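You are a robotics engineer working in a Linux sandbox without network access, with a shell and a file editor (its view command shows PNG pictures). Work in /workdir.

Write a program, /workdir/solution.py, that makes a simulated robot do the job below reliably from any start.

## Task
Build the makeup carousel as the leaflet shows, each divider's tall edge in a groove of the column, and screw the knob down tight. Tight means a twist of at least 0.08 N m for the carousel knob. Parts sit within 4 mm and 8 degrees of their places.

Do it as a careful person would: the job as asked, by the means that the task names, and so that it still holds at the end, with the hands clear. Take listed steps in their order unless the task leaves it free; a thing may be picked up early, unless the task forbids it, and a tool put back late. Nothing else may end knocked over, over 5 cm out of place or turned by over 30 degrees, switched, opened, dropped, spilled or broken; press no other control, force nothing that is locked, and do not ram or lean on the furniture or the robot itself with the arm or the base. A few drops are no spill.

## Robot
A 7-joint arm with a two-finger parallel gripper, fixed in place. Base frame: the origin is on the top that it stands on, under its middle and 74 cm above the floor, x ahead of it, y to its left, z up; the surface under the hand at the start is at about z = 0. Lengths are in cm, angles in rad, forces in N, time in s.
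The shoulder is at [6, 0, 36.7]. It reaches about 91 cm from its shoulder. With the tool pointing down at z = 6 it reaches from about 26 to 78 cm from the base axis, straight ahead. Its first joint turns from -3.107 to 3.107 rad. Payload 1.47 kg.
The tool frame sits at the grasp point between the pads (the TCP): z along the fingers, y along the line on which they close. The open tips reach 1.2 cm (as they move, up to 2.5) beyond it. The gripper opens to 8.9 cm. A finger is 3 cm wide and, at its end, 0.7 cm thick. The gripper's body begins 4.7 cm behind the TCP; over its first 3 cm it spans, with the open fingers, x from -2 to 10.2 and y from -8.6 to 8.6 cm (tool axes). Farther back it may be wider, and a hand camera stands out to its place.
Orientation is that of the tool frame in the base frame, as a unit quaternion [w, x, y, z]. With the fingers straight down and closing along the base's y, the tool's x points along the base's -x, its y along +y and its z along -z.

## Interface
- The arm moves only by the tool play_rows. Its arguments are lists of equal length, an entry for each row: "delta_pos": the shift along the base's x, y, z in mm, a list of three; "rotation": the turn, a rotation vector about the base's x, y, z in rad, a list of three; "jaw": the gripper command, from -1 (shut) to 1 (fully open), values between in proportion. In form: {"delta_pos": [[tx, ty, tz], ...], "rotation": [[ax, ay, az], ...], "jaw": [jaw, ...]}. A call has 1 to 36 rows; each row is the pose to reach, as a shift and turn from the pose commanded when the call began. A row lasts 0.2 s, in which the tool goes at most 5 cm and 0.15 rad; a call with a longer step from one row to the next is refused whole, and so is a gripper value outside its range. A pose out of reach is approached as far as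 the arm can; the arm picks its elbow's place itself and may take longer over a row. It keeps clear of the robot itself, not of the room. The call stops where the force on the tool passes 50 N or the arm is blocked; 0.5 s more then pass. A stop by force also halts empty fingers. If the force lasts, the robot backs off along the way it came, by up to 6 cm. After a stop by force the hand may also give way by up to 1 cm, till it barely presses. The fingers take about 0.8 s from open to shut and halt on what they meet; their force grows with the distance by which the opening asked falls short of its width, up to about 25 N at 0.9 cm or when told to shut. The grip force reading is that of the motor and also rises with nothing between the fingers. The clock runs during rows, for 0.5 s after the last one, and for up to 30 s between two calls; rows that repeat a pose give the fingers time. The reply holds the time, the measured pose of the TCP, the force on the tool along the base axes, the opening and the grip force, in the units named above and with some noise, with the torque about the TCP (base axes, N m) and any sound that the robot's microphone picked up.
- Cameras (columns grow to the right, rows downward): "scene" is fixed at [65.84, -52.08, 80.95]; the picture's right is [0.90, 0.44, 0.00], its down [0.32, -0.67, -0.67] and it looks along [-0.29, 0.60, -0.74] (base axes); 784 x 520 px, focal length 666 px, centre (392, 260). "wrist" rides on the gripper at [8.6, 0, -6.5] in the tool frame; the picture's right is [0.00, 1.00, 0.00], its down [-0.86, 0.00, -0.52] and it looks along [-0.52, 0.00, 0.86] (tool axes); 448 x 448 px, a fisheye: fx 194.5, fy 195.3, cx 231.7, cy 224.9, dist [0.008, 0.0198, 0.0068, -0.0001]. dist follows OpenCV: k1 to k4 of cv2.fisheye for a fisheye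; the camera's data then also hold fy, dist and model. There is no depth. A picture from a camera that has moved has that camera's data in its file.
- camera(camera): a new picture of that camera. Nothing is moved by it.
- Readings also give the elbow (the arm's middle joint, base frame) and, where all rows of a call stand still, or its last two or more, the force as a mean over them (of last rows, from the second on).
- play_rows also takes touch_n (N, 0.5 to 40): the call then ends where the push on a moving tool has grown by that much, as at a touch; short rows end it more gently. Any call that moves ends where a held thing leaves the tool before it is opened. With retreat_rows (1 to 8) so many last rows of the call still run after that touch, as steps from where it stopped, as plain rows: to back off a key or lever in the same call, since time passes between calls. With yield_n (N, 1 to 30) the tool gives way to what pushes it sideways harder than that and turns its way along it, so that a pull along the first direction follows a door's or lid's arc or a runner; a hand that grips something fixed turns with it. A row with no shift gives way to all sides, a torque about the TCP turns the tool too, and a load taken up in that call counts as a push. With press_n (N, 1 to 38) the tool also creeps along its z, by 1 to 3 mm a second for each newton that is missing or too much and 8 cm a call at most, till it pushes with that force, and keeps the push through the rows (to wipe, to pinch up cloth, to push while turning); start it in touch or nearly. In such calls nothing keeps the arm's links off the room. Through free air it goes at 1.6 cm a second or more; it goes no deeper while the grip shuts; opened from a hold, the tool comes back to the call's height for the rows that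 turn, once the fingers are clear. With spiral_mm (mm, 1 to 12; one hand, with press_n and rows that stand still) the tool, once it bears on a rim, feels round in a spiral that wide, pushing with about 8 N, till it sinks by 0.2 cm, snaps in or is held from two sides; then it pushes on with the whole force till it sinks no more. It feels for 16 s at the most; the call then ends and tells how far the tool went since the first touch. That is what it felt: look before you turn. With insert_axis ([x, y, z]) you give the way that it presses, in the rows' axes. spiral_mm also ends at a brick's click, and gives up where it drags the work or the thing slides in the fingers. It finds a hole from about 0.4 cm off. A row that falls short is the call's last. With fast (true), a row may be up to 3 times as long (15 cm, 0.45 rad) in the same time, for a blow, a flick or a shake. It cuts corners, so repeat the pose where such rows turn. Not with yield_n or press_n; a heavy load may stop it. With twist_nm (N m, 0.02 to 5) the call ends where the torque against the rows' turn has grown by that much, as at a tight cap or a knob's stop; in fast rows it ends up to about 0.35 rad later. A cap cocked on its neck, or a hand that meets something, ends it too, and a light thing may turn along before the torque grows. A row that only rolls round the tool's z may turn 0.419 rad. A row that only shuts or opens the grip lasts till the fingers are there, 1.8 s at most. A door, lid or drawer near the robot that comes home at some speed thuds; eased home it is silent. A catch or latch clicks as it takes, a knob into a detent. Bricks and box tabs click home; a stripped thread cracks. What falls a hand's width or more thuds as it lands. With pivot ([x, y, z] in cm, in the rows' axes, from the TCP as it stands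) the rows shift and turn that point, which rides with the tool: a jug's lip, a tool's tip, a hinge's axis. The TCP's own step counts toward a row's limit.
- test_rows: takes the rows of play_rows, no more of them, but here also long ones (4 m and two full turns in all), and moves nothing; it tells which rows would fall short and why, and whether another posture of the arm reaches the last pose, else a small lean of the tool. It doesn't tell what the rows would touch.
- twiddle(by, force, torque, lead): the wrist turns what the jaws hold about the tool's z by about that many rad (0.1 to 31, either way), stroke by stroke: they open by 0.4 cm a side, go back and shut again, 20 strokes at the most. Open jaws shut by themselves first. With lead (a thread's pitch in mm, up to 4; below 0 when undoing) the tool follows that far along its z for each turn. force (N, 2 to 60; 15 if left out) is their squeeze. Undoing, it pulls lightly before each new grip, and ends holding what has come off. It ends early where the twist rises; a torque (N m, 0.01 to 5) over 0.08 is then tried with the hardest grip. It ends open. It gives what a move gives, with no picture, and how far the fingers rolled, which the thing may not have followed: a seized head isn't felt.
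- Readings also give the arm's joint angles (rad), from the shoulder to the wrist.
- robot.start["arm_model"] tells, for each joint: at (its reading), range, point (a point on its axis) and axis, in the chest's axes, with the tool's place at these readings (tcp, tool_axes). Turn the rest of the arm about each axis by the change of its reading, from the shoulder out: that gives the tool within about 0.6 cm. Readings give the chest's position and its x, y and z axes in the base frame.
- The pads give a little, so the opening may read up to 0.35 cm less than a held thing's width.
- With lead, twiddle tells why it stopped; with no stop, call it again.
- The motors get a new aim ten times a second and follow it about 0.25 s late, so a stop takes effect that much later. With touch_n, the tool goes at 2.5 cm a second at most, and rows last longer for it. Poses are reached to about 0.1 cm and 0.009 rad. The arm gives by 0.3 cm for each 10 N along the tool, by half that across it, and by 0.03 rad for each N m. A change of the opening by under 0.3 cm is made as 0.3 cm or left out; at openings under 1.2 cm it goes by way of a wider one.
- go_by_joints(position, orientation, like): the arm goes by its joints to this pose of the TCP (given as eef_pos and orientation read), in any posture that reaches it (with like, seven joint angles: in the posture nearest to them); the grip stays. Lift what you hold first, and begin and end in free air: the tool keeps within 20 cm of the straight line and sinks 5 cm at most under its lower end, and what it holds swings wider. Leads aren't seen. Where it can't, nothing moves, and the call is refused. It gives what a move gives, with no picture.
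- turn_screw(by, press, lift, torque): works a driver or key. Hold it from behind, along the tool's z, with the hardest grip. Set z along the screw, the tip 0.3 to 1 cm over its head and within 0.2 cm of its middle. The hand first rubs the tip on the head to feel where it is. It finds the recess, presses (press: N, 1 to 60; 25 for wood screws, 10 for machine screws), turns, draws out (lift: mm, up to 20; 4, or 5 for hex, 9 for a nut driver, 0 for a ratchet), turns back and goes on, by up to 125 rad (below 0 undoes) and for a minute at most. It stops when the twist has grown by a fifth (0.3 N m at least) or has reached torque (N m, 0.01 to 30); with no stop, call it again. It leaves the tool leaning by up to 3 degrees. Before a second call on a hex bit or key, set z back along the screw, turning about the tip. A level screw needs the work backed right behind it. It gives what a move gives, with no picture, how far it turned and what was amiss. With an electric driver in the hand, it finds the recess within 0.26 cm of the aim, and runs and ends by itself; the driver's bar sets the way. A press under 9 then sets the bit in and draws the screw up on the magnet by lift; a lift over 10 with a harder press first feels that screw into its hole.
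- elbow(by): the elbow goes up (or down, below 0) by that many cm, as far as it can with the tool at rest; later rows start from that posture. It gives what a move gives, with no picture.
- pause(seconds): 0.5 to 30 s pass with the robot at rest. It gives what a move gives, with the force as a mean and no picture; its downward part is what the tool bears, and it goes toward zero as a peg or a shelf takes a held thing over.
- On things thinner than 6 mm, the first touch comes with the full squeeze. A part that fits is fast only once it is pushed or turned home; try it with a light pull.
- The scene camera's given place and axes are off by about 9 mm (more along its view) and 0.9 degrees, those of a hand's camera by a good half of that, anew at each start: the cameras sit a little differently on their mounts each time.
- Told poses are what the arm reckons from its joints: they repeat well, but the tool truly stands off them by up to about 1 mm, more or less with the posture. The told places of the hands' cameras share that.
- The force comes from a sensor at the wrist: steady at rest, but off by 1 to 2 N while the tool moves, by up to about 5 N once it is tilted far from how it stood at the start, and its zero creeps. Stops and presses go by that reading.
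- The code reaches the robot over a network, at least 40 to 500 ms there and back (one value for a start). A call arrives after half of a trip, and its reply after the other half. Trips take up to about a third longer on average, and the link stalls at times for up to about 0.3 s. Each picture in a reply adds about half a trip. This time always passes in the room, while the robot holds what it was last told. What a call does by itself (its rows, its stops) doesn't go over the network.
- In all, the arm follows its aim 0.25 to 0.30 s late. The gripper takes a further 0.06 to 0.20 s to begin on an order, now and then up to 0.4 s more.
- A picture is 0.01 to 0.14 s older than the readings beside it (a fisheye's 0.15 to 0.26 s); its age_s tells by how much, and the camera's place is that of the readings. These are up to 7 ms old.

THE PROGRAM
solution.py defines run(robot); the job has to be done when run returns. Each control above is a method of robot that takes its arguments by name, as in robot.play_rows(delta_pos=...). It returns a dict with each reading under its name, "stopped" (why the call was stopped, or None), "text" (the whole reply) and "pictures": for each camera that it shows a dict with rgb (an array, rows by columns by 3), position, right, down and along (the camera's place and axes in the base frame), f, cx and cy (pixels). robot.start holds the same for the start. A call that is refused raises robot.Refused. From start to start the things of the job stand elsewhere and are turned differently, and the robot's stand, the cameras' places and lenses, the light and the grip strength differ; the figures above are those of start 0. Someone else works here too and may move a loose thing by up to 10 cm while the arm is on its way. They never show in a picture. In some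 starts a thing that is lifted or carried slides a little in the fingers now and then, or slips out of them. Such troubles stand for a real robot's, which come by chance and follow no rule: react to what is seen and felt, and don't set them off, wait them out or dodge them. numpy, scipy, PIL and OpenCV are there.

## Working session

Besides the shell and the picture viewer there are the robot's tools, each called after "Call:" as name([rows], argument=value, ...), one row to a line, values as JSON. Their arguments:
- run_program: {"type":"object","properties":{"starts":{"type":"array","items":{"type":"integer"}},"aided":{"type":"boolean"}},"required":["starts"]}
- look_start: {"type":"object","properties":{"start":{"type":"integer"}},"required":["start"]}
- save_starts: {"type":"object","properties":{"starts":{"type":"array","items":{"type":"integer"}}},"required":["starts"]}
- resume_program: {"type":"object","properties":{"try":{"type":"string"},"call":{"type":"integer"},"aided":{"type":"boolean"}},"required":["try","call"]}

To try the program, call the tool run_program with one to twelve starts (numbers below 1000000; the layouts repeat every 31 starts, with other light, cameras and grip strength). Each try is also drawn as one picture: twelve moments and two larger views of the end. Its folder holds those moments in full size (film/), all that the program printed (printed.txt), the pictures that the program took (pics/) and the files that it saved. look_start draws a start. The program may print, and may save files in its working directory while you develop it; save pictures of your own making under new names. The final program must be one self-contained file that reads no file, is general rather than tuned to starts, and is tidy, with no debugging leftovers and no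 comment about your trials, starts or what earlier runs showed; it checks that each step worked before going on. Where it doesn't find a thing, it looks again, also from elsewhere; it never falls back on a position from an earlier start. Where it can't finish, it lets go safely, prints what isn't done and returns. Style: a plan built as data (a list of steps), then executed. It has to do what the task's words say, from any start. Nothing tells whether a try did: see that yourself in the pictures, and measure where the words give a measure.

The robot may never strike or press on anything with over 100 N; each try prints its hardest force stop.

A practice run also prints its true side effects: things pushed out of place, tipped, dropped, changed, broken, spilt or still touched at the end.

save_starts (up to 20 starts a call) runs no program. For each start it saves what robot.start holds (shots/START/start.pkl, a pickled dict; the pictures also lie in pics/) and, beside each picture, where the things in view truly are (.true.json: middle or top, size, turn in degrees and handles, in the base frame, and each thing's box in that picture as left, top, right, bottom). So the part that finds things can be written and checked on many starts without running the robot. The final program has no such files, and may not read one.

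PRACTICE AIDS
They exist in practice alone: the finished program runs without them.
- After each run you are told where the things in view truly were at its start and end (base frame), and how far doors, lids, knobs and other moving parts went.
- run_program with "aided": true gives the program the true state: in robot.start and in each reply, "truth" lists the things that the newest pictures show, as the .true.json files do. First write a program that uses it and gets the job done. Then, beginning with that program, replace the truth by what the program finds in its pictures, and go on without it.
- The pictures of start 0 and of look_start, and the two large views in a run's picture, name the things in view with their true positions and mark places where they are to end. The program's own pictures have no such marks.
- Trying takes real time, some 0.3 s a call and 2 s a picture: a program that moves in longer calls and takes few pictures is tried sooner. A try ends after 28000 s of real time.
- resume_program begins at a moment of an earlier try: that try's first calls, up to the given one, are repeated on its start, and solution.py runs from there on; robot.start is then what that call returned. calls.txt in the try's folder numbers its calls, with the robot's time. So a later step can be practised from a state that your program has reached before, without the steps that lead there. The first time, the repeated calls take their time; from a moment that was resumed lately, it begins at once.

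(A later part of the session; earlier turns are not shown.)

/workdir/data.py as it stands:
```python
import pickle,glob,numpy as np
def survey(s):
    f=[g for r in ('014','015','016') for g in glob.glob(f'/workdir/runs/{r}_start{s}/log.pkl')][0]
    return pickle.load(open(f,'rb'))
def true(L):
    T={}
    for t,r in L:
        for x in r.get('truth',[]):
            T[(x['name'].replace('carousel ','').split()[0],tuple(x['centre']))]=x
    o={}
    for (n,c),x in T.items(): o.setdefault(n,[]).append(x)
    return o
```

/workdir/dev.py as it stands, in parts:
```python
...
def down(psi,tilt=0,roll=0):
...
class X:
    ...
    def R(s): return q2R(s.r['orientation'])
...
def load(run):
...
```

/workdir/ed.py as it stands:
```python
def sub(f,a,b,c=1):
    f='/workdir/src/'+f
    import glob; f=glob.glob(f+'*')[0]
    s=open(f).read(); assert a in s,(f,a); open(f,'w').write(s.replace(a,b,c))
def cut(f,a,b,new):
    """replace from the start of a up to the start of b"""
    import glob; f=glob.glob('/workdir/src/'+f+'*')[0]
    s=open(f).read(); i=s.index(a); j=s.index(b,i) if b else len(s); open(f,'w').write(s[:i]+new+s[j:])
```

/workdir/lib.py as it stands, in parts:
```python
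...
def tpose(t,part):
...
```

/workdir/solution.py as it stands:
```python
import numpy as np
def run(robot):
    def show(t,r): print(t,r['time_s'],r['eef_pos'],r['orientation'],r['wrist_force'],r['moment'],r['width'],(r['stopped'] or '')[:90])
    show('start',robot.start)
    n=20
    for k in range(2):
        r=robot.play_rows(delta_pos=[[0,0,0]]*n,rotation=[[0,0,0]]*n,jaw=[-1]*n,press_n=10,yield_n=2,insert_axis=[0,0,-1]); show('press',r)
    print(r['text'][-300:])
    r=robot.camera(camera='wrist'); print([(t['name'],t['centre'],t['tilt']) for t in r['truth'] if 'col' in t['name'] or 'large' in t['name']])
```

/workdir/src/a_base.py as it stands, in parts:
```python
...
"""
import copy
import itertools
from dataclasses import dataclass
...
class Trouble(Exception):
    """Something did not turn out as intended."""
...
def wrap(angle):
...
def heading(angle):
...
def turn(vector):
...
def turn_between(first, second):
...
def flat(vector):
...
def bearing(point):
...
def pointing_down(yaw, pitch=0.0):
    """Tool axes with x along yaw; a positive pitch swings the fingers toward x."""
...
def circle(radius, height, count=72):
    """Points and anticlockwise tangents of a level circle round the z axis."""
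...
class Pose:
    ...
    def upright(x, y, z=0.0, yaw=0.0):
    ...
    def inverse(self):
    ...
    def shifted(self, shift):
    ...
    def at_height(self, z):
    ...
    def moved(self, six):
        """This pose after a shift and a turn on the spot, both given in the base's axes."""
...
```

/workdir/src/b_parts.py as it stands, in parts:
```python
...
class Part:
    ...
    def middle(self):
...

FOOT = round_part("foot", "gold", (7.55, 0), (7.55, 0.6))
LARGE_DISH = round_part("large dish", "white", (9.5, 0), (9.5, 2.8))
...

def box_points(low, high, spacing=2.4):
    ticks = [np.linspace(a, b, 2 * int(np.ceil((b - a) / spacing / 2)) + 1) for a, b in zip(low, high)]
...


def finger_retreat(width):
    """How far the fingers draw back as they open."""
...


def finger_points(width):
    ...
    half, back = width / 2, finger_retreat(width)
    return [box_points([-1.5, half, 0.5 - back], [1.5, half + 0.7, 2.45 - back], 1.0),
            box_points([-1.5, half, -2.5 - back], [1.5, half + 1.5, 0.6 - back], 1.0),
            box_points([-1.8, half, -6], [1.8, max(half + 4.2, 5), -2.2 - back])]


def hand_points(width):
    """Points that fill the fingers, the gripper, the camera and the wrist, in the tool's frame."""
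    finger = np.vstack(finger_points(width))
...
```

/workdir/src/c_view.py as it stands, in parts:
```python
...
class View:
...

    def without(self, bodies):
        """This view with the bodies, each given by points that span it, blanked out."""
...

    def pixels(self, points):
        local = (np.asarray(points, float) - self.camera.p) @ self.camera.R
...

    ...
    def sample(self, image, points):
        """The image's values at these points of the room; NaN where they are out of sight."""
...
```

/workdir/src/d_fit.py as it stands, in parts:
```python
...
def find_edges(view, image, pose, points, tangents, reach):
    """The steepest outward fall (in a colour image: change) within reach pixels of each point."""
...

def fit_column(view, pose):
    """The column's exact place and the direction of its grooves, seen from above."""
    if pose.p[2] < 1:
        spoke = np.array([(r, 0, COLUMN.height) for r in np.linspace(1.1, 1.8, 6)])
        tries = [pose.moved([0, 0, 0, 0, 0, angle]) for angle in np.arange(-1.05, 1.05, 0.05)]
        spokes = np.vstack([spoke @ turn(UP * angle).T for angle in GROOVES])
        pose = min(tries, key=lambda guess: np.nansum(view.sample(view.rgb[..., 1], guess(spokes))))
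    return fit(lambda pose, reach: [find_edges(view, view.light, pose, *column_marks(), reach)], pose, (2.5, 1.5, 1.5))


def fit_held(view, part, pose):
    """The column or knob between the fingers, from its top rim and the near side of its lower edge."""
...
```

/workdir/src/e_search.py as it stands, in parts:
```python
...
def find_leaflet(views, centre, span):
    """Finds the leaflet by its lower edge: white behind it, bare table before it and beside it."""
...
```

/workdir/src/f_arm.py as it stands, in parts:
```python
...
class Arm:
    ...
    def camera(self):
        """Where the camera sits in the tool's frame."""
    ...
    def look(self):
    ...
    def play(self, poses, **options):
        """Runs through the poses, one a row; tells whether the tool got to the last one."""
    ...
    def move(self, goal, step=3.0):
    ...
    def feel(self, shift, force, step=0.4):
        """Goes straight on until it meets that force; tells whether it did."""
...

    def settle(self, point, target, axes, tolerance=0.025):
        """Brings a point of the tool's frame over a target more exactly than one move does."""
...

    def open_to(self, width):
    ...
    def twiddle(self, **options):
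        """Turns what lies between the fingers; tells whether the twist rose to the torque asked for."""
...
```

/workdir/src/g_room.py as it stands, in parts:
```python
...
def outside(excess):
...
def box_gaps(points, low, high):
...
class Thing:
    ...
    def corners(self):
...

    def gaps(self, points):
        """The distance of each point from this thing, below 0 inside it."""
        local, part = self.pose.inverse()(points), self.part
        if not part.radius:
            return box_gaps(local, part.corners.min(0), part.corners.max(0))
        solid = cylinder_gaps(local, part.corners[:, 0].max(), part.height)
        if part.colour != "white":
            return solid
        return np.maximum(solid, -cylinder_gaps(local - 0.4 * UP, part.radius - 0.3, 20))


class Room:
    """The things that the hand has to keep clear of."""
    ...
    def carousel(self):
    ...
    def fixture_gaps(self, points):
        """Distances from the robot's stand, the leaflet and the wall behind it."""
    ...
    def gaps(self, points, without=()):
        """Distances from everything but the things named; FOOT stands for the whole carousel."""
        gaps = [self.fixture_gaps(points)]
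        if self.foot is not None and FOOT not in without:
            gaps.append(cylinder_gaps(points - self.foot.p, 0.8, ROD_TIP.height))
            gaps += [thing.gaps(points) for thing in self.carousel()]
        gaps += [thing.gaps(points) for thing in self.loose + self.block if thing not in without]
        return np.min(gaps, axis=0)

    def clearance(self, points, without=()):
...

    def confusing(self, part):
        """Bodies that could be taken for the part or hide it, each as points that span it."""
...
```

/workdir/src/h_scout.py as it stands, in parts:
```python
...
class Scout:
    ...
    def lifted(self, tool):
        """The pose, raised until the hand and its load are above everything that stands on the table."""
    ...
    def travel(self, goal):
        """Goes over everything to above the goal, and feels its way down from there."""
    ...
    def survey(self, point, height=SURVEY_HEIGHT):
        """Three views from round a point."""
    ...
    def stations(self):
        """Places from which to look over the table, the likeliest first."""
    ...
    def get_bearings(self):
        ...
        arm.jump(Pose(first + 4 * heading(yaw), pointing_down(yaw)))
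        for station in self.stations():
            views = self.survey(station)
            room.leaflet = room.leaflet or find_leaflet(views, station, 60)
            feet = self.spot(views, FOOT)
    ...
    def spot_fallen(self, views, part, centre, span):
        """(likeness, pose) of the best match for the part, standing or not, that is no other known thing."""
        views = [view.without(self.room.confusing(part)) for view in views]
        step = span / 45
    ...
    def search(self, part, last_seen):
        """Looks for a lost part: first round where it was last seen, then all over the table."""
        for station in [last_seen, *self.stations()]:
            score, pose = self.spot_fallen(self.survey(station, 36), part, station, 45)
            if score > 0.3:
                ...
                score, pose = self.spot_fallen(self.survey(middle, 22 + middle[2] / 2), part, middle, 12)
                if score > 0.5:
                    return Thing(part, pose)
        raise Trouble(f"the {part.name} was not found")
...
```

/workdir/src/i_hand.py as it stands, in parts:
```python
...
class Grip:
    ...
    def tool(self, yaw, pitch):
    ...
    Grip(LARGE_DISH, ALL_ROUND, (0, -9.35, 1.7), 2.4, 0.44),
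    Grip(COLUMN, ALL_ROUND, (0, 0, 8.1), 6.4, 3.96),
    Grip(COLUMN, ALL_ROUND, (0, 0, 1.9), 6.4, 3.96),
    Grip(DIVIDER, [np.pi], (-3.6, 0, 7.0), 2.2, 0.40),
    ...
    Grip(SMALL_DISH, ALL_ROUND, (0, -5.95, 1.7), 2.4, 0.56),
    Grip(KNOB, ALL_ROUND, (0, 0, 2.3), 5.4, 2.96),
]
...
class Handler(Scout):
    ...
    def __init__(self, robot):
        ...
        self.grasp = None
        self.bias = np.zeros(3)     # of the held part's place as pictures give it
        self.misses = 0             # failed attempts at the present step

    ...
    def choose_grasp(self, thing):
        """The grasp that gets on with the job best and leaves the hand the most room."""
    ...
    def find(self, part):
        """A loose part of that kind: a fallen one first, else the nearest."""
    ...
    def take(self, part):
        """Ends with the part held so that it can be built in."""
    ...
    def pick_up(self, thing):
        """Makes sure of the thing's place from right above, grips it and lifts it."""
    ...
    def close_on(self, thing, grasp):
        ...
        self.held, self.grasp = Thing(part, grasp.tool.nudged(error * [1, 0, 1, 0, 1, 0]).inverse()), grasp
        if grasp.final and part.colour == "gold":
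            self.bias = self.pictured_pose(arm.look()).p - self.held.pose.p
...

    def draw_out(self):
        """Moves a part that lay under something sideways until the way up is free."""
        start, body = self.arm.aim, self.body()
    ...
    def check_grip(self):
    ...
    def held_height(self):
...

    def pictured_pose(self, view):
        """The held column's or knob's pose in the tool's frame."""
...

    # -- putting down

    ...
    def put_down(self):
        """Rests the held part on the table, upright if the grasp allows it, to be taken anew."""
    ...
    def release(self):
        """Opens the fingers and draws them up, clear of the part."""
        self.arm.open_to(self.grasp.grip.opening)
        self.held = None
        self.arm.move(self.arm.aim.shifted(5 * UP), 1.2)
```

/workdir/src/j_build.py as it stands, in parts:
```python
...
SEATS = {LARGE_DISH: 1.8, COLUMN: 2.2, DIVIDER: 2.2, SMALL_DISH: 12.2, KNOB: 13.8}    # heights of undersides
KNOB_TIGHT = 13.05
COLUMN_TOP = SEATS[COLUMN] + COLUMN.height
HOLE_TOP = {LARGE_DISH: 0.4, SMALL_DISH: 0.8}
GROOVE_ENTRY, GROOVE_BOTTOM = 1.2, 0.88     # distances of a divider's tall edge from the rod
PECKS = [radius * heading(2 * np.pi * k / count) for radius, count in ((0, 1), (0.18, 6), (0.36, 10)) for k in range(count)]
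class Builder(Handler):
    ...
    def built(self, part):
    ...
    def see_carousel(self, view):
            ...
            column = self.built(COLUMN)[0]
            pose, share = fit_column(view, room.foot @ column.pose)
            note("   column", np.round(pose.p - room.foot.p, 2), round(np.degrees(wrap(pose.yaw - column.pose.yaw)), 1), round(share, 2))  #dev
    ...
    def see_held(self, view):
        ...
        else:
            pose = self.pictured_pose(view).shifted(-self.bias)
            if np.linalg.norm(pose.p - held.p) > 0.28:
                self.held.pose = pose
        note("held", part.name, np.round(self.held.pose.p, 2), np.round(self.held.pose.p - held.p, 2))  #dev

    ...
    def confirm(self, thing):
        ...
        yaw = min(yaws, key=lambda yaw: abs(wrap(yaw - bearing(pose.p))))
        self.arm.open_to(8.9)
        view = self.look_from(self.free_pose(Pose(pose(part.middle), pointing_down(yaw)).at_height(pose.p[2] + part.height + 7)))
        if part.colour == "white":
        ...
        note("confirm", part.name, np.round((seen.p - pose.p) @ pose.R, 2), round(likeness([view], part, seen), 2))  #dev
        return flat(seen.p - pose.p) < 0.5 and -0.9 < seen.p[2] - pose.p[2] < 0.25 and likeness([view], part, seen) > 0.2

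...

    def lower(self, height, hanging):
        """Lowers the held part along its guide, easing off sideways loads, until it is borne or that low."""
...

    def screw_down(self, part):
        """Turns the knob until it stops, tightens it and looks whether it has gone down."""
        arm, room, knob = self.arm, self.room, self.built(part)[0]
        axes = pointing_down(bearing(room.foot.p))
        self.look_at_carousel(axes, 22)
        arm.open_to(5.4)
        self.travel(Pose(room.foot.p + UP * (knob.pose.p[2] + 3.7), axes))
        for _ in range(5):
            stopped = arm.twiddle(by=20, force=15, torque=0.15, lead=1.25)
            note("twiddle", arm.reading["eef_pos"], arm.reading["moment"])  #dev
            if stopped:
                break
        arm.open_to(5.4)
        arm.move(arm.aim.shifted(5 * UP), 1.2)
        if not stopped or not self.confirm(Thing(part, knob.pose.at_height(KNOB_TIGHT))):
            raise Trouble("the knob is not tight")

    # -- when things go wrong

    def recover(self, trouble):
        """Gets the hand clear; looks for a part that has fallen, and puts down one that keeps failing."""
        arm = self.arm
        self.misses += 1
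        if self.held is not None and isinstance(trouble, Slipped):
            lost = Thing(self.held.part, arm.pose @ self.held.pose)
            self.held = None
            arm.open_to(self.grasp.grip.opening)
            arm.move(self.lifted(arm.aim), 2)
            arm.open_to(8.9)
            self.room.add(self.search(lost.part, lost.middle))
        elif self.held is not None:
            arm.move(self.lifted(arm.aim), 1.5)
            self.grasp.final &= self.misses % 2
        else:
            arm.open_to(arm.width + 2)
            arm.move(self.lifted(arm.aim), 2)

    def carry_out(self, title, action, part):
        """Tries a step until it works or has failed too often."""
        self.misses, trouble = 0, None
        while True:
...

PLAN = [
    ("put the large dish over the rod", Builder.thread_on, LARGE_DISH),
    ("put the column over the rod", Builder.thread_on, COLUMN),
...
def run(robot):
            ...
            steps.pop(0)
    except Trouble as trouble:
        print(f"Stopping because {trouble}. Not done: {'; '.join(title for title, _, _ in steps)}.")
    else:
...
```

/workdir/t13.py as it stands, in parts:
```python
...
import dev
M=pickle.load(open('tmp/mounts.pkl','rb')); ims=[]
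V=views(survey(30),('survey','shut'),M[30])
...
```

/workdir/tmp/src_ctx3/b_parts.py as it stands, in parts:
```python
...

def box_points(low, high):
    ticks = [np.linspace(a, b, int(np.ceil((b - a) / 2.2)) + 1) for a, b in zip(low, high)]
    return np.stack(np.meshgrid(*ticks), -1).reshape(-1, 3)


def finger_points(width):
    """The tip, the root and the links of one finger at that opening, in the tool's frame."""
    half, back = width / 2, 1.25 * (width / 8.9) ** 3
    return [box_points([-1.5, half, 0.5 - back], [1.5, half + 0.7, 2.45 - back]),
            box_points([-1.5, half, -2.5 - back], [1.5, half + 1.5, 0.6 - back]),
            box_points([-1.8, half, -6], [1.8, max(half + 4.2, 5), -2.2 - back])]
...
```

```bash
cd /workdir
python - <<'E'
from ed import *
sub('b_','(7.55, 0), (7.55, 0.6))','(7.55, 0), (7.55, 0.8))')
cut('b_','def box_points','def finger_retreat','''def box_points(low, high):
    """Points on the faces of a box, at most 1.2 apart."""
    ticks = [np.linspace(a, b, int(np.ceil((b - a) / 1.2)) + 1) for a, b in zip(low, high)]
    points = np.stack(np.meshgrid(*ticks), -1).reshape(-1, 3)
    return points[((points == low) | (points == high)).any(1)]


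''')
sub('b_',', 2.45 - back], 1.0)',', 2.45 - back])'); sub('b_',', 0.6 - back], 1.0)',', 0.6 - back])')
sub('b_','''            box_points([-1.8, half, -6], [1.8, max(half + 4.2, 5), -2.2 - back])]''','''            box_points([-1.8, half, -6], [1.8, max(half + 4.2, 5), -2.2 - back])]''')
sub('b_','"""Points that fill the fingers','"""Points on the fingers')
cut('c_','    def without','    def pixels','''    def without(self, bodies, but=()):
        """This view with the bodies, each given by points that span it, blanked out, but for those before them."""
        blank = np.zeros(self.clear.shape, np.uint8)
        for points, value in [(points, 1) for points in bodies] + [(points, 0) for points in but]:
            cv2.fillConvexPoly(blank, cv2.convexHull(np.round(self.pixels(points)).astype(np.int32)), value)
        view = copy.copy(self)
        view.clear = self.clear & (cv2.dilate(blank, np.ones((5, 5), np.uint8)) == 0)
        return view

''')
cut('d_','    if pose.p[2] < 1:','    return fit(lambda pose, reach: [find_edges(view, view.light','''    spoke = np.array([(r, 0, COLUMN.height) for r in np.linspace(1.1, 1.8, 6)])
    spokes = np.vstack([spoke @ turn(UP * angle).T for angle in GROOVES])
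    if search:
        tries = [pose.moved([0, 0, 0, 0, 0, angle]) for angle in np.arange(-1.05, 1.05, 0.05)]
        pose = min(tries, key=lambda guess: np.nansum(view.sample(view.rgb[..., 1], guess(spokes))))
''')
sub('d_','def fit_column(view, pose):','def fit_column(view, pose, search=True):')
sub('f_','''    def settle(self''','''    def press(self, force):
        """Pushes down, giving way sideways, until the tool sinks no more."""
        for _ in range(5):
            before = self.pose.p[2]
            self.play([self.aim] * 12, press_n=force, yield_n=2, insert_axis=[0, 0, -1])
            self.aim = self.pose
            if self.pose.p[2] > before - 0.4:
                return

    def settle(self''')
sub('g_','''    def gaps(self, points):
        """The distance of each point from this thing, below 0 inside it."""
        local, part = self.pose.inverse()(points), self.part
        if not part.radius:
            return box_gaps(local, part.corners.min(0), part.corners.max(0))
''','''    def gaps(self, points):
        """The distance of each point from this thing, below 0 inside it."""
        local, part = self.pose.inverse()(points), self.part
        if part is DIVIDER:
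            sides = ConvexHull(part.corners[:, [0, 2]]).equations
            return outside(np.c_[(local[:, [0, 2]] @ sides[:, :2].T + sides[:, 2]).max(1), abs(local[:, 1]) - 0.2])
        if not part.radius:
            return box_gaps(local, part.corners.min(0), part.corners.max(0))
''')
sub('g_','''            gaps += [thing.gaps(points) for thing in self.carousel()]
        gaps += [thing.gaps(points) for thing in self.loose + self.block if thing not in without]
        return''','''            things += self.carousel()
        gaps += [thing.gaps(points) - 0.4 * (thing.part is DIVIDER) for thing in things]    # or it slips between points
        return''')
sub('g_','''        gaps = [self.fixture_gaps(points)]
''','''        gaps = [self.fixture_gaps(points)]
        things = [thing for thing in self.loose + self.block if thing not in without]
''')
cut('g_','    def confusing',None,'''    def blank_out(self, view, part, point):
        """The view without the things that could be taken for the part, or could hide it at that point."""
        things = self.loose + self.block + self.carousel()[bool(self.built):]
        reach = np.linalg.norm(point - view.camera.p) - 1.5
        blanked = [thing for thing in things if thing.part.colour == part.colour
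                   or thing.part is not LARGE_DISH and np.linalg.norm(thing.middle - view.camera.p) < reach]
        bodies = [thing.corners for thing in blanked]
        if self.leaflet is not None:
            face = np.linspace(np.linspace(*LEAFLET.corners[:2], 7), np.linspace(*LEAFLET.corners[:1:-1], 7), 5)
            bodies += [self.leaflet(face[i:i + 2, j:j + 2].reshape(-1, 3)) for i in range(4) for j in range(6)]
        return view.without(bodies, [thing.corners for thing in things if thing.part is SMALL_DISH and thing not in blanked])
''')
sub('h_','views = [view.without(self.room.confusing(part)) for view in views]','views = [self.room.blank_out(view, part, centre) for view in views]')
sub('h_','self.spot_fallen(self.survey(station, 36), part, station, 45)','self.spot_fallen(self.survey(station, 36), part, np.r_[station[:2], 15], 45)')
sub('h_','''                if score > 0.5:
                    return Thing(part, pose)''','''                if score > 0.5:
                    return Thing(part, pose.shifted(-UP * min(pose(part.corners)[:, 2].min(), 0)))''')
sub('h_','''        for station in self.stations():
            views = self.survey(station)
            room.leaflet''','''        for station in self.stations()[:1] + self.stations():
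            arm.mount = np.zeros(6)
            views = self.survey(station)
            room.leaflet''')
sub('i_','''        self.bias = np.zeros(3)     # of the held part's place as pictures give it
        self.misses = 0             # failed''','''        self.misses = 0     # failed''')
cut('i_','        if grasp.final and part.colour == "gold":','\n    def draw_out','')
cut('i_','    def pictured_pose','    # -- putting down','')
sub('i_','(0, 0, 8.1), 6.4, 3.96','(0, 0, 8.1), 5.6, 3.96'); sub('i_','(0, 0, 1.9), 6.4, 3.96','(0, 0, 1.9), 5.6, 3.96'); sub('i_','(0, 0, 2.3), 5.4, 2.96','(0, 0, 2.3), 4.4, 2.96')
sub('i_','''        self.arm.open_to(self.grasp.grip.opening)
        self.held = None
        self.arm.move(self.arm.aim.shifted(5 * UP), 1.2)''','''        arm, self.held = self.arm, None
        arm.open_to(self.grasp.grip.opening)
        arm.move(self.lifted(arm.aim.shifted(4 * UP)), 1.6)''')
sub('j_','''            pose = self.pictured_pose(view).shifted(-self.bias)
            if np.linalg.norm(pose.p - held.p) > 0.28:
                self.held.pose = pose
''','''            pose, share = fit_held(view, part, view.tool @ held)
            note("   pictured", np.round(view.tool.inverse()(pose.p) - held.p, 2), round(share, 2), np.round(np.degrees(turn_between(held.R, view.tool.R.T @ pose.R)), 1))  #dev
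            if share > 0.6 and np.linalg.norm(pose.p - view.tool(held.p)) > 0.25:
                self.held.pose = view.tool.inverse() @ pose
''')
sub('j_','fit_column(view, room.foot @ column.pose)','fit_column(view, room.foot @ column.pose, search=not self.built(DIVIDER))')
sub('j_','-0.9 < seen.p[2] - pose.p[2] < 0.25','-0.7 < seen.p[2] - pose.p[2] < 0.3')
cut('j_','    def lower(self','    def screw_down','''    def lower(self, seat, margin):
        """Lowers the held part along its guide to the seat, easing off sideways loads and pushing harder if it sticks."""
        arm, hanging = self.arm, self.arm.force
        for force in (5, 7, 9, 12, 15):
            if not arm.feel(-UP * (self.held_height() - seat + margin), force) or self.held_height() < seat + 0.25:
                break
            arm.play([arm.aim])
            note("   load", round(self.held_height(), 2), np.round(arm.force - hanging, 1))  #dev
            arm.play([arm.aim.shifted((arm.force - hanging) * [0.03, 0.03, 0])])

    def is_caught(self):
        """Whether the rod keeps the held part from moving sideways."""
        arm, start = self.arm, self.arm.aim
        caught = [arm.feel(start.p + 0.4 * side * start.R[:, 1] - arm.aim.p, 2.5, 0.05) for side in (1, -1)]
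        note("caught", caught)  #dev
        arm.move(start)
        return all(caught)

    def find_rod(self, yaw):
        """Pecks about over the rod's tip until the held part's hole takes it."""
        arm, part = self.arm, self.held.part
        for index, peck in enumerate(PECKS):
            if index % 6 == 0:
                self.see_held(arm.look())
            over = self.room.foot.p + peck + UP * (ROD_TIP.height + 0.8)
            arm.settle(self.held.pose.p, over, self.holding_at(over, yaw).R)
            arm.feel(-UP * 2.1, 3.5, 0.12)
            self.check_grip()
            note("entry", np.round(peck, 2), round(self.held_height(), 2))  #dev
            if self.is_caught() if part is KNOB else self.held_height() < ROD_TIP.height - 0.8:
                return
        raise Trouble(f"the {part.name} does not go onto the rod")

    def thread_on(self, part):
        """Puts a round part over the rod and lowers it onto its seat."""
        arm, room = self.arm, self.room
        self.take(part)
        turns = np.add.outer(GROOVES, [0, -0.3, 0.3]).ravel() if part is COLUMN else np.arange(0, 2 * np.pi, 0.2)
        yaw = self.choose_seat(bearing(room.foot.p) + np.pi + turns)
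        self.see_held(self.look_at_carousel(self.holding_at(room.foot.p, yaw).R))
        if part is LARGE_DISH and self.space_for_dish(room.foot) < 0.3:
            raise Trouble("there is no room round the foot")
        self.travel(self.holding_at(room.foot.p + UP * CARRY_HEIGHT, yaw))
        with contextlib.suppress(Slipped):      # it may have slid into its place
            self.find_rod(yaw)
            if part in HOLE_TOP:
                self.lower(SEATS[part], 0.4)
            else:
                arm.press(10 if part is COLUMN else 6)
            note("seat", round(self.held_height(), 2), arm.force)  #dev
            if self.held_height() > SEATS[part] + 0.8:
                raise Trouble(f"the {part.name} did not go down to its seat")
        self.leave(Thing(part, Pose.upright(0, 0, SEATS[part], yaw)))

    def find_groove(self, groove):
        """Brings the held divider's lower corner into the groove that lies at that angle round the column."""
        arm, column = self.arm, self.built(COLUMN)[0]

        def above(out, beside=0.0):
            yaw = column.pose.yaw + groove
            return self.holding_at(Pose.upright(*self.room.foot.p, yaw)([out, beside, COLUMN_TOP + 1.5]), yaw)

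        self.look_at_carousel(above(0).R)
        touched = None
        for beside in (0, 0, 0.08, -0.08, 0.16, -0.16):
            self.travel(above(3.2))
            view = arm.look()
            self.see_tip(view, None if touched is None else COLUMN_TOP + view.tool.p[2] - touched)
            if not self.see_carousel(view):
                raise Trouble("the carousel is no longer where it was")
            arm.move(above(3.2))
            entry = above(GROOVE_ENTRY, beside)
            arm.settle(self.held.pose.p, entry(self.held.pose.p), entry.R)
            blocked = arm.feel(-UP * 3.2, 4, 0.15)
            self.check_grip()
            note("entry", beside, round(self.held_height(), 2), blocked)  #dev
            if not blocked:
                return
            touched = arm.pose.p[2]
        raise Trouble("the divider does not go into the groove")

    def slot_in(self, part):
        """Slides a divider down a free groove of the column, tall edge first."""
        arm, room, column = self.arm, self.room, self.built(COLUMN)[0]
        self.take(part)
        free = [angle for angle in GROOVES
                if all(abs(wrap(column.pose.yaw + angle - thing.pose.yaw)) > 1 for thing in self.built(DIVIDER))]
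        groove = self.choose_seat(column.pose.yaw + np.array(free), GROOVE_BOTTOM) - column.pose.yaw
        self.find_groove(groove)
        seat = Pose.upright(0, 0, SEATS[part], column.pose.yaw + groove) @ Pose([GROOVE_BOTTOM, 0, 0])
        with contextlib.suppress(Slipped):      # it may have slid into its place
            self.lower(SEATS[LARGE_DISH] + LARGE_DISH.height + 1.0, 0)
            note("down", round(self.held_height(), 2))  #dev
            arm.feel(-1.3 * seat.R[:, 0], 2, 0.05)
            note("pushed", round(flat(arm.pose(self.held.pose.p) - room.foot.p), 2))  #dev
            self.lower(SEATS[part], 1.2)
            note("seat", round(self.held_height(), 2))  #dev
            if self.held_height() > SEATS[part] + 1.2:
                raise Trouble("the divider did not go down to its seat")
        self.leave(Thing(part, seat))

''')
sub('a_','import copy\n','import contextlib\nimport copy\n')
cut('j_','    def screw_down','PLAN = [','''    def screw_down(self, part):
        """Turns the knob until it stops with the twist asked for, and looks whether it has gone down."""
        arm, room, knob = self.arm, self.room, self.built(part)[0]
        axes = pointing_down(bearing(room.foot.p))
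        self.look_at_carousel(axes, 22)
        arm.open_to(5.4)
        self.travel(Pose(room.foot.p + UP * (SEATS[part] + 3.6), axes))
        if self.misses:
            arm.twiddle(by=-4, force=15, lead=-LEAD)
        stopped = any(arm.twiddle(by=20, force=15, torque=TIGHTENING, lead=LEAD) for _ in range(4))
        arm.open_to(5.4)
        arm.move(arm.aim.shifted(5 * UP), 1.2)
        if not (self.confirm(Thing(part, knob.pose.at_height(KNOB_TIGHT))) and stopped):
            raise Trouble("the knob is not tight")

    # -- making room

    def space_for_dish(self, foot):
        rims = np.vstack([circle(radius, height)[0] for radius in (8.3, LARGE_DISH.radius) for height in (2, 4.6, 9)])
        return self.room.clearance(foot(rims), [FOOT] + [thing for thing in self.room.loose if thing.part is LARGE_DISH])

    def shift_foot(self):
        """Takes the foot by its rod and sets it just far enough aside for the large dish to go down round it."""
        arm, room = self.arm, self.room

        def score(shift):
            halfway, end = (self.space_for_dish(room.foot.shifted(share * shift)) for share in (0.5, 1))
            return min(end, 3) + 10 * min(halfway + 1.5, 0) - 0.25 * flat(shift)

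        shift = max((far * heading(angle) for far in range(2, 13) for angle in ALL_ROUND), key=score)
        note("shift foot", np.round(shift, 1), round(self.space_for_dish(room.foot), 2), round(score(shift), 2))  #dev
        hand = hand_points(3) + [0, 0, -10.5]
        axes = max((pointing_down(bearing(room.foot.p) + twist) for twist in (0, 1, -1, 2, -2)),
                   key=lambda axes: min(room.clearance(Pose(room.foot.p, axes)(hand), [FOOT]), 3))
        arm.open_to(3)
        self.look_at_carousel(axes)
        self.travel(Pose(room.foot.p + 10.5 * UP, axes))
        arm.open_to(0)
        with contextlib.suppress(Slipped):
            if abs(arm.width - ROD_WIDTH) < 0.25:
                arm.move(arm.aim.shifted(0.6 * UP), 0.3)
                arm.feel(shift, 5)
                arm.feel(-UP, 3, 0.1)
        room.foot = Pose(arm.pose.p * [1, 1, 0])
        arm.open_to(3)
        self.look_at_carousel(axes)

    def make_room(self):
        """Sees to it that the large dish will go down round the foot, and that the knob can be taken after that."""
        room = self.room
        cramped = self.space_for_dish(room.foot) < 0.8
        if self.held is not None and (cramped or self.held.part is KNOB):
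            self.put_down()
        if cramped:
            self.shift_foot()
        for knob in [thing for thing in room.loose if thing.part is KNOB and self.held is None]:
            if flat(knob.middle - room.foot.p) < 16 and room.fixture_gaps(knob.middle[None] + 3 * UP) < 9:
                self.pick_up(knob)
                self.put_down()

    def begin_with(self, part):
        self.make_room()
        self.thread_on(part)

    # -- when things go wrong

    def recover(self, trouble):
        """Gets the hand clear; looks for a part that has fallen, and has one that keeps failing taken anew."""
        arm = self.arm
        self.misses += 1
        if self.held is None:
            arm.open_to(arm.width + 1.5)
            arm.move(self.lifted(arm.aim), 2)
        elif isinstance(trouble, Slipped):
            lost = Thing(self.held.part, arm.pose @ self.held.pose)
            self.release()
            self.room.add(self.search(lost.part, lost.middle))
        else:
            arm.move(self.lifted(arm.aim), 1.5)
            self.grasp.final &= self.held.part.colour != "gold" and self.misses % 3 > 0

    def carry_out(self, title, action, part):
        """Tries a step until it works or has failed too often."""
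        self.misses, trouble = 0, None
        while True:
            try:
                if trouble:
                    self.recover(trouble)
                note("STEP", title)  #dev
                return action(self, part)
            except (Trouble, self.arm.robot.Refused) as latest:
                print(f"{title}: {latest}")
                note("TROUBLE", latest)  #dev
                trouble = latest
                if self.misses >= 8:
                    raise

    def give_up(self):
        """Puts down what is held and gets the hand clear."""
        with contextlib.suppress(Trouble, self.arm.robot.Refused):
            if self.held is not None:
                self.put_down()
            self.arm.move(self.lifted(self.arm.aim), 2)


''')
sub('j_','("put the large dish over the rod", Builder.thread_on','("put the large dish over the rod", Builder.begin_with')
sub('j_','''    except Trouble as trouble:
        print(f"Stopping''','''    except (Trouble, robot.Refused) as trouble:
        builder.give_up()
        print(f"Stopping''')
sub('j_','KNOB_TIGHT = 13.05\n','KNOB_TIGHT = 13.05\nLEAD, TIGHTENING = 1.25, 0.15               # of the thread, in mm and N m\nROD_WIDTH = 0.78\n')
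sub('h_','''        for station in [last_seen, *self.stations()]:''','''        self.arm.open_to(8.9)
        for station in [last_seen, *self.stations()]:''')
E
cat > t.py <<'E'
from lib import *
import time,json
def note(*a): LOG.append(a)
class FA: width=8.9
for s in range(31):
    T=true(survey(s)); B=Builder.__new__(Builder); B.room=r=Room(); B.random=np.random.default_rng(0); B.misses=0; B.held=None; B.arm=FA()
    r.foot=Pose([*T['foot'][0]['centre'][:2],0]); L=T['leaflet'][0]
    V=views(survey(s),('survey',),pickle.load(open('tmp/mounts.pkl','rb'))[s]); r.leaflet=find_leaflet(V,np.mean([v.tool.p for v in V],0),60)
    for k,p in (('large',LARGE_DISH),('grooved',COLUMN),('divider',DIVIDER),('small',SMALL_DISH),('knob',KNOB)):
        for t in T.get(k,[]): r.add(Thing(p,tpose(t,p)))
    out=f'{s} space {B.space_for_dish(r.foot):.1f}'
    k=[t for t in r.loose if t.part is KNOB][0]; out+=f' knob d {flat(k.middle-r.foot.p):.1f} fix {r.fixture_gaps(k.middle[None]+3*UP)[0]:.1f} |'
    t0=time.time()
    for p in (LARGE_DISH,COLUMN,DIVIDER,DIVIDER,DIVIDER,SMALL_DISH,KNOB):
        th=B.find(p); LOG=[]
        try: g=B.choose_grasp(th); out+=f' {LOG[-1][2]:.1f}'+('' if g.final else 'P')+(f'({g.pitch:.2f})' if g.pitch else '')
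        except Trouble: out+=' NONE'
        r.loose.remove(th)
        if p is DIVIDER:
            a=bearing(k.middle-r.foot.p+SHOULDER)+2.094*len(r.built); r.built.append(Thing(p,Pose.upright(0,0,2.2,a)@Pose([.88,0,0])))
        elif p is not KNOB: r.built.append(Thing(p,Pose([0,0,SEATS[p]])))
    print(out,round(time.time()-t0))
E
python t.py
```

```text
Traceback (most recent call last):
  File "/workdir/t.py", line 16, in <module>
    try: g=B.choose_grasp(th); out+=f' {LOG[-1][2]:.1f}'+('' if g.final else 'P')+(f'({g.pitch:.2f})' if g.pitch else '')
           ~~~~~~~~~~~~~~^^^^
  File "/workdir/src/i_hand.py", line 127, in choose_grasp
    note("grasp", thing.part.name, round(best_score, 2), best.grip.pads, round(best.pitch, 2), best.final, best.grazing, "twist", round(twist_of(thing.pose @ best.tool), 2))  #dev
    ^^^^
NameError: name 'note' is not defined. Did you mean: 'None'?
```

```bash
cd /workdir && ls && cat t.py && cat lib.py && wc -l src/*.py && cat build.py
```

```text
__pycache__
build.py
data.py
dev.py
devlog.py
ed.py
lib.py
mont.py
nt.sh
pics
pv.py
runs
shots
show.py
solution.py
src
start0
t.py
t1.py
t10.py
t11.py
t12.py
t13.py
t2.py
t3.py
t4.py
t5.py
t6.py
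t7.py
t8.py
t9.py
tab.py
tmp
vis0.py
x1.py
x2.py
x3.py
from lib import *
import time,json
def note(*a): LOG.append(a)
class FA: width=8.9
for s in range(31):
    T=true(survey(s)); B=Builder.__new__(Builder); B.room=r=Room(); B.random=np.random.default_rng(0); B.misses=0; B.held=None; B.arm=FA()
    r.foot=Pose([*T['foot'][0]['centre'][:2],0]); L=T['leaflet'][0]
    V=views(survey(s),('survey',),pickle.load(open('tmp/mounts.pkl','rb'))[s]); r.leaflet=find_leaflet(V,np.mean([v.tool.p for v in V],0),60)
    for k,p in (('large',LARGE_DISH),('grooved',COLUMN),('divider',DIVIDER),('small',SMALL_DISH),('knob',KNOB)):
        for t in T.get(k,[]): r.add(Thing(p,tpose(t,p)))
    out=f'{s} space {B.space_for_dish(r.foot):.1f}'
    k=[t for t in r.loose if t.part is KNOB][0]; out+=f' knob d {flat(k.middle-r.foot.p):.1f} fix {r.fixture_gaps(k.middle[None]+3*UP)[0]:.1f} |'
    t0=time.time()
    for p in (LARGE_DISH,COLUMN,DIVIDER,DIVIDER,DIVIDER,SMALL_DISH,KNOB):
        th=B.find(p); LOG=[]
        try: g=B.choose_grasp(th); out+=f' {LOG[-1][2]:.1f}'+('' if g.final else 'P')+(f'({g.pitch:.2f})' if g.pitch else '')
        except Trouble: out+=' NONE'
        r.loose.remove(th)
        if p is DIVIDER:
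            a=bearing(k.middle-r.foot.p+SHOULDER)+2.094*len(r.built); r.built.append(Thing(p,Pose.upright(0,0,2.2,a)@Pose([.88,0,0])))
        elif p is not KNOB: r.built.append(Thing(p,Pose([0,0,SEATS[p]])))
    print(out,round(time.time()-t0))
from data import *; from mont import mont
import glob as _g
for _f in sorted(_g.glob('/workdir/src/*.py')): exec(compile(open(_f).read(),_f,'exec'))
from dev import q2R
def toolof(r): return Pose(r['eef_pos'],q2R(r['orientation']))
def views(L,tags,mount=np.zeros(6)):
    return [View(r['pictures']['wrist'],toolof(r['last']),r['last']['width'],mount) for t,r in L if t in tags]
def tpose(t,part):
    y=np.radians(t['yaw']); P=Pose.upright(*t['centre'][:2],t['foot_top_z'][0],y)
    if part is DIVIDER: P=P@Pose([-4.1,0,0])
    return P
def draw(v,items,scale=2,img=None):
    im=cv2.resize((v.rgb if img is None else np.dstack([img*255]*3)).astype(np.uint8)[...,::-1],None,fx=scale,fy=scale,interpolation=cv2.INTER_CUBIC)
    for P in items:
        for u in v.pixels(P): cv2.circle(im,tuple(np.round(((u+.5)*scale-.5)*16).astype(int).tolist()),12,(0,255,0),-1,cv2.LINE_AA,4)
    return im
import re as _re
class Run:
    def __init__(s,name):
        s.name=name; s.L=pickle.load(open(f'/workdir/runs/{name}/log.pkl','rb')); s.notes=open(f'/workdir/runs/{name}/notes.txt').read().split('\n')
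        m=[l for l in s.notes if '] fine [' in l]
        s.mount=np.array(m[-1].split('fine [')[1].split(']')[0].split(),float) if m else np.zeros(6)
    def view(s,i):
        r=s.L[i][2]; p=dict(r['pictures']['wrist']); p['rgb']=cv2.imdecode(p['rgb'],1)
        return View(p,toolof(r['last']),r['last']['width'],s.mount)
    def calls(s,text): return [int(l[1:].split()[0]) for l in s.notes if text in l]
    def truth(s,i,name,near=None):
        T=[t for t in s.L[i][2].get('truth',[]) if name.split()[-1] in t['name'] and name.split()[0] in t['name']]
        if near is None: return T
        return min(T,key=lambda t:np.linalg.norm(np.array(t['centre'])-near)) if T else None
  109 src/a_base.py
   68 src/b_parts.py
   75 src/c_view.py
  209 src/d_fit.py
  114 src/e_search.py
  174 src/f_arm.py
  103 src/g_room.py
  220 src/h_scout.py
  255 src/i_hand.py
  374 src/j_build.py
 1701 total
import glob,sys,re
src='\n'.join(open(f).read().rstrip('\n')+'\n' for f in sorted(glob.glob('/workdir/src/*.py')))
if 'final' in sys.argv:
    src='\n'.join(l for l in src.split('\n') if not l.endswith('#dev'))
else:
    src+='\n\nimport sys; sys.path.insert(0,"/workdir")\nfrom devlog import note, wrap_run\nimport devlog\n'
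    if len(sys.argv)>1: src+=open(sys.argv[1]).read()
    src+='\nrun=wrap_run(run)\n'
open('/workdir/solution.py','w').write(src); compile(src,'solution.py','exec'); print(src.count('\n'),'lines')
```

```bash
cd /workdir && cat src/a_base.py src/b_parts.py src/c_view.py
```

```text
"""Builds the makeup carousel: large dish, column, three dividers, small dish, knob.

Everything is found with the wrist camera, whose mount is first calibrated on the round parts.
Lengths are in cm, angles in rad, forces in N. A part's frame has its origin in the middle of its
underside and z up; a divider's origin is the lower end of its tall edge, with x along the plate.
"""
import contextlib
import copy
import itertools
from dataclasses import dataclass

import cv2
import numpy as np
from scipy import ndimage
from scipy.optimize import least_squares
from scipy.spatial import ConvexHull
from scipy.spatial.transform import Rotation

UP = np.array([0.0, 0.0, 1.0])
SHOULDER = np.array([6.0, 0.0, 36.7])


class Trouble(Exception):
    """Something did not turn out as intended."""


class Slipped(Trouble):
    """The held part has left the fingers."""


# ---------------------------------------------------------------- geometry

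def wrap(angle):
    return (angle + np.pi) % (2 * np.pi) - np.pi


def heading(angle):
    return np.array([np.cos(angle), np.sin(angle), 0.0])


def turn(vector):
    return Rotation.from_rotvec(vector).as_matrix()


def turn_between(first, second):
    return Rotation.from_matrix(second @ first.T).as_rotvec()


def flat(vector):
    return float(np.hypot(vector[0], vector[1]))


def unit(vector):
    return vector / np.linalg.norm(vector, axis=-1, keepdims=True)


def bearing(point):
    return np.arctan2(point[1] - SHOULDER[1], point[0] - SHOULDER[0])


def pointing_down(yaw, pitch=0.0):
    """Tool axes with x along yaw; a positive pitch swings the fingers toward x."""
    return turn(UP * yaw) @ np.diag([1.0, -1.0, -1.0]) @ turn([0, pitch, 0])


def circle(radius, height, count=72):
    """Points and anticlockwise tangents of a level circle round the z axis."""
    angles = np.arange(count) * 2 * np.pi / count
    spokes = np.c_[np.cos(angles), np.sin(angles), np.zeros(count)]
    return spokes * radius + UP * height, np.cross(UP, spokes)


class Pose:
    def __init__(self, position=(0, 0, 0), axes=None):
        self.p = np.array(position, float)
        self.R = np.eye(3) if axes is None else np.array(axes, float)

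    @staticmethod
    def upright(x, y, z=0.0, yaw=0.0):
        return Pose([x, y, z], turn(UP * yaw))

    @property
    def yaw(self):
        """Direction of x over the table, taken from y so that a pitch leaves it alone."""
        return np.arctan2(self.R[1, 1], self.R[0, 1]) - np.copysign(np.pi / 2, self.R[2, 2])

    def __matmul__(self, other):
        return Pose(self.p + self.R @ other.p, self.R @ other.R)

    def __call__(self, points):
        return np.asarray(points, float) @ self.R.T + self.p

    def inverse(self):
        return Pose(-self.R.T @ self.p, self.R.T)

    def shifted(self, shift):
        return Pose(self.p + shift, self.R)

    def at_height(self, z):
        return Pose([self.p[0], self.p[1], z], self.R)

    def moved(self, six):
        """This pose after a shift and a turn on the spot, both given in the base's axes."""
        return Pose(self.p + six[:3], turn(six[3:]) @ self.R)

    def nudged(self, six):
        """This pose after a shift and a turn, both given in its own axes."""
        return self @ Pose(six[:3], turn(six[3:6]))


# ---------------------------------------------------------------- the parts

@dataclass(eq=False)
class Part:
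    name: str
    colour: str
    corners: np.ndarray     # of its convex hull
    radius: float = 0.0     # of its top edge, if it is round
    height: float = 0.0

    @property
    def middle(self):
        return (self.corners.min(0) + self.corners.max(0)) / 2


def round_part(name, colour, *rings):
    corners = np.vstack([circle(radius, height, 36)[0] for radius, height in rings])
    return Part(name, colour, corners, *rings[-1])


def flat_part(name, colour, profile, thickness):
    corners = np.array([(x, y, z) for x, z in profile for y in (-thickness / 2, thickness / 2)])
    return Part(name, colour, corners, height=corners[:, 2].max())


FOOT = round_part("foot", "gold", (7.55, 0), (7.55, 0.8))
LARGE_DISH = round_part("large dish", "white", (9.5, 0), (9.5, 2.8))
COLUMN = round_part("column", "gold", (2.0, 0), (2.0, 10))
SMALL_DISH = round_part("small dish", "white", (6.1, 0), (6.1, 2.4))
KNOB = round_part("knob", "gold", (1.15, 0), (1.5, 1.3), (1.5, 3.0), (1.2, 3.3))
DIVIDER = flat_part("divider", "pink", [(0, 0), (8.2, 0), (8.2, 5.0), (8.0, 6.1), (7.5, 7.1), (6.7, 7.9),
                                        (5.7, 8.45), (2.5, 9.6), (0, 9.6)], 0.4)
LEAFLET = Part("leaflet", "white", np.array([(0, -21, 0), (0, 21, 0), (13.4, 21, 26.5), (13.4, -21, 26.5)]))
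BLOCK = flat_part("block", "gold", [(1.1, -0.6), (7.1, -0.6), (7.1, 1.6), (1.1, 1.6)], 5.0)   # round one divider
ROD_TIP = round_part("rod", "steel", (0.3, 14.3))
GROOVES = np.radians([0, 120, -120])
SLOT_FLOOR = 0.6        # of the block in which the dividers stand


def box_points(low, high):
    """Points on the faces of a box, at most 1.2 apart."""
    ticks = [np.linspace(a, b, int(np.ceil((b - a) / 1.2)) + 1) for a, b in zip(low, high)]
    points = np.stack(np.meshgrid(*ticks), -1).reshape(-1, 3)
    return points[((points == low) | (points == high)).any(1)]


def finger_retreat(width):
    """How far the fingers draw back as they open."""
    return 1.25 * (width / 8.9) ** 3


def finger_points(width):
    """The tip, the root and the links of one finger at that opening, in the tool's frame."""
    half, back = width / 2, finger_retreat(width)
    return [box_points([-1.5, half, 0.5 - back], [1.5, half + 0.7, 2.45 - back]),
            box_points([-1.5, half, -2.5 - back], [1.5, half + 1.5, 0.6 - back]),
            box_points([-1.8, half, -6], [1.8, max(half + 4.2, 5), -2.2 - back])]


def hand_points(width):
    """Points on the fingers, the gripper, the camera and the wrist, in the tool's frame."""
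    finger = np.vstack(finger_points(width))
    return np.vstack([finger, finger * [1, -1, 1],
                      box_points([-3.5, -5.5, -13], [3.5, 5.5, -4.7]),
                      box_points([-5.5, -2.5, -13], [-3.5, 2.5, -8]),
                      box_points([4, -3, -11], [12, 3, -5.3]),
                      box_points([-4.5, -4.5, -25], [4.5, 4.5, -15])])

# ---------------------------------------------------------------- pictures

def ramp(values, low, high):
    return np.clip((values - low) / (high - low), 0, 1).astype(np.float32)


class View:
    """One wrist picture: its fisheye geometry and how much each pixel has the parts' colours."""

    def __init__(self, picture, tool, width, mount):
        self.tool, self.width = tool, width
        self.told = Pose(picture["position"], np.c_[picture["right"], picture["down"], picture["along"]])
        self.focal = np.array([picture["f"], picture["fy"]])
        self.centre = np.array([picture["cx"], picture["cy"]])
        self.lens = np.r_[picture["dist"][::-1], 1.0]
        self.rgb = rgb = picture["rgb"].astype(np.float32)
        self.light = (rgb / 255) ** 2.2

        # The gripper's grey body at the picture's lower edge serves as the white reference.
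        logs = np.log(cv2.GaussianBlur(rgb, (0, 0), 0.7) + 4)
        logs -= np.median(logs[434:445, 195:255], axis=(0, 1))
        red, yellow = logs[..., 0] - logs[..., 1], logs[..., 1] - logs[..., 2]
        self.blush = red - yellow
        self.glare = ramp(rgb[..., 0], 243, 252)
        gold = ramp(yellow - red, 0.08, 0.22)
        beside_gold = cv2.dilate(cv2.blur(gold, (3, 3)), np.ones((15, 15), np.uint8))
        self.shades = {
            "pink": ramp(self.blush, 0.12, 0.32),
            "gold": np.maximum(gold, self.glare * beside_gold),
            "white": ramp(abs(red) + abs(yellow), 0.22, 0.12) * ramp(logs.mean(2), -0.55, -0.3),
        }
        self.use_mount(mount)

    def use_mount(self, mount):
        """Corrects the camera's told place, and marks the pixels that the hand leaves clear."""
        self.camera = self.told.nudged(mount)
        rows, columns = np.indices(self.glare.shape)
        body_edge = self.pixels(self.tool([3.8, 0, -4.6]))
        lowest = np.where(abs(columns - body_edge[0]) < 50, body_edge[1] - 8, 335)
        self.clear = (np.hypot(rows - 223.5, columns - 223.5) < 217) & (rows < lowest)
        fingers = [self.tool(points * [1, side, 1]) for points in finger_points(self.width) for side in (1, -1)]
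        self.clear = self.without(fingers).clear

    def without(self, bodies, but=()):
        """This view with the bodies, each given by points that span it, blanked out, but for those before them."""
        blank = np.zeros(self.clear.shape, np.uint8)
        for points, value in [(points, 1) for points in bodies] + [(points, 0) for points in but]:
            cv2.fillConvexPoly(blank, cv2.convexHull(np.round(self.pixels(points)).astype(np.int32)), value)
        view = copy.copy(self)
        view.clear = self.clear & (cv2.dilate(blank, np.ones((5, 5), np.uint8)) == 0)
        return view

    def pixels(self, points):
        local = (np.asarray(points, float) - self.camera.p) @ self.camera.R
        off_axis = np.hypot(local[..., 0], local[..., 1]) + 1e-9
        angle = np.arctan2(off_axis, local[..., 2])
        scale = angle * np.polyval(self.lens, angle ** 2) / off_axis
        return local[..., :2] * scale[..., None] * self.focal + self.centre

    def rays(self, pixels):
        plane = (np.asarray(pixels, float) - self.centre) / self.focal
        angle = bent = np.linalg.norm(plane, axis=-1, keepdims=True) + 1e-9
        for _ in range(12):
            angle = bent / np.polyval(self.lens, angle ** 2)
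        return np.concatenate([plane * np.sin(angle) / bent, np.cos(angle)], -1) @ self.camera.R.T

    def sample(self, image, points):
        """The image's values at these points of the room; NaN where they are out of sight."""
        u, v = np.moveaxis(self.pixels(points), -1, 0)
        return ndimage.map_coordinates(np.where(self.clear, image, np.nan), [v, u], order=1, cval=np.nan)

    def shade(self, part):
        return self.shades[part.colour]
```

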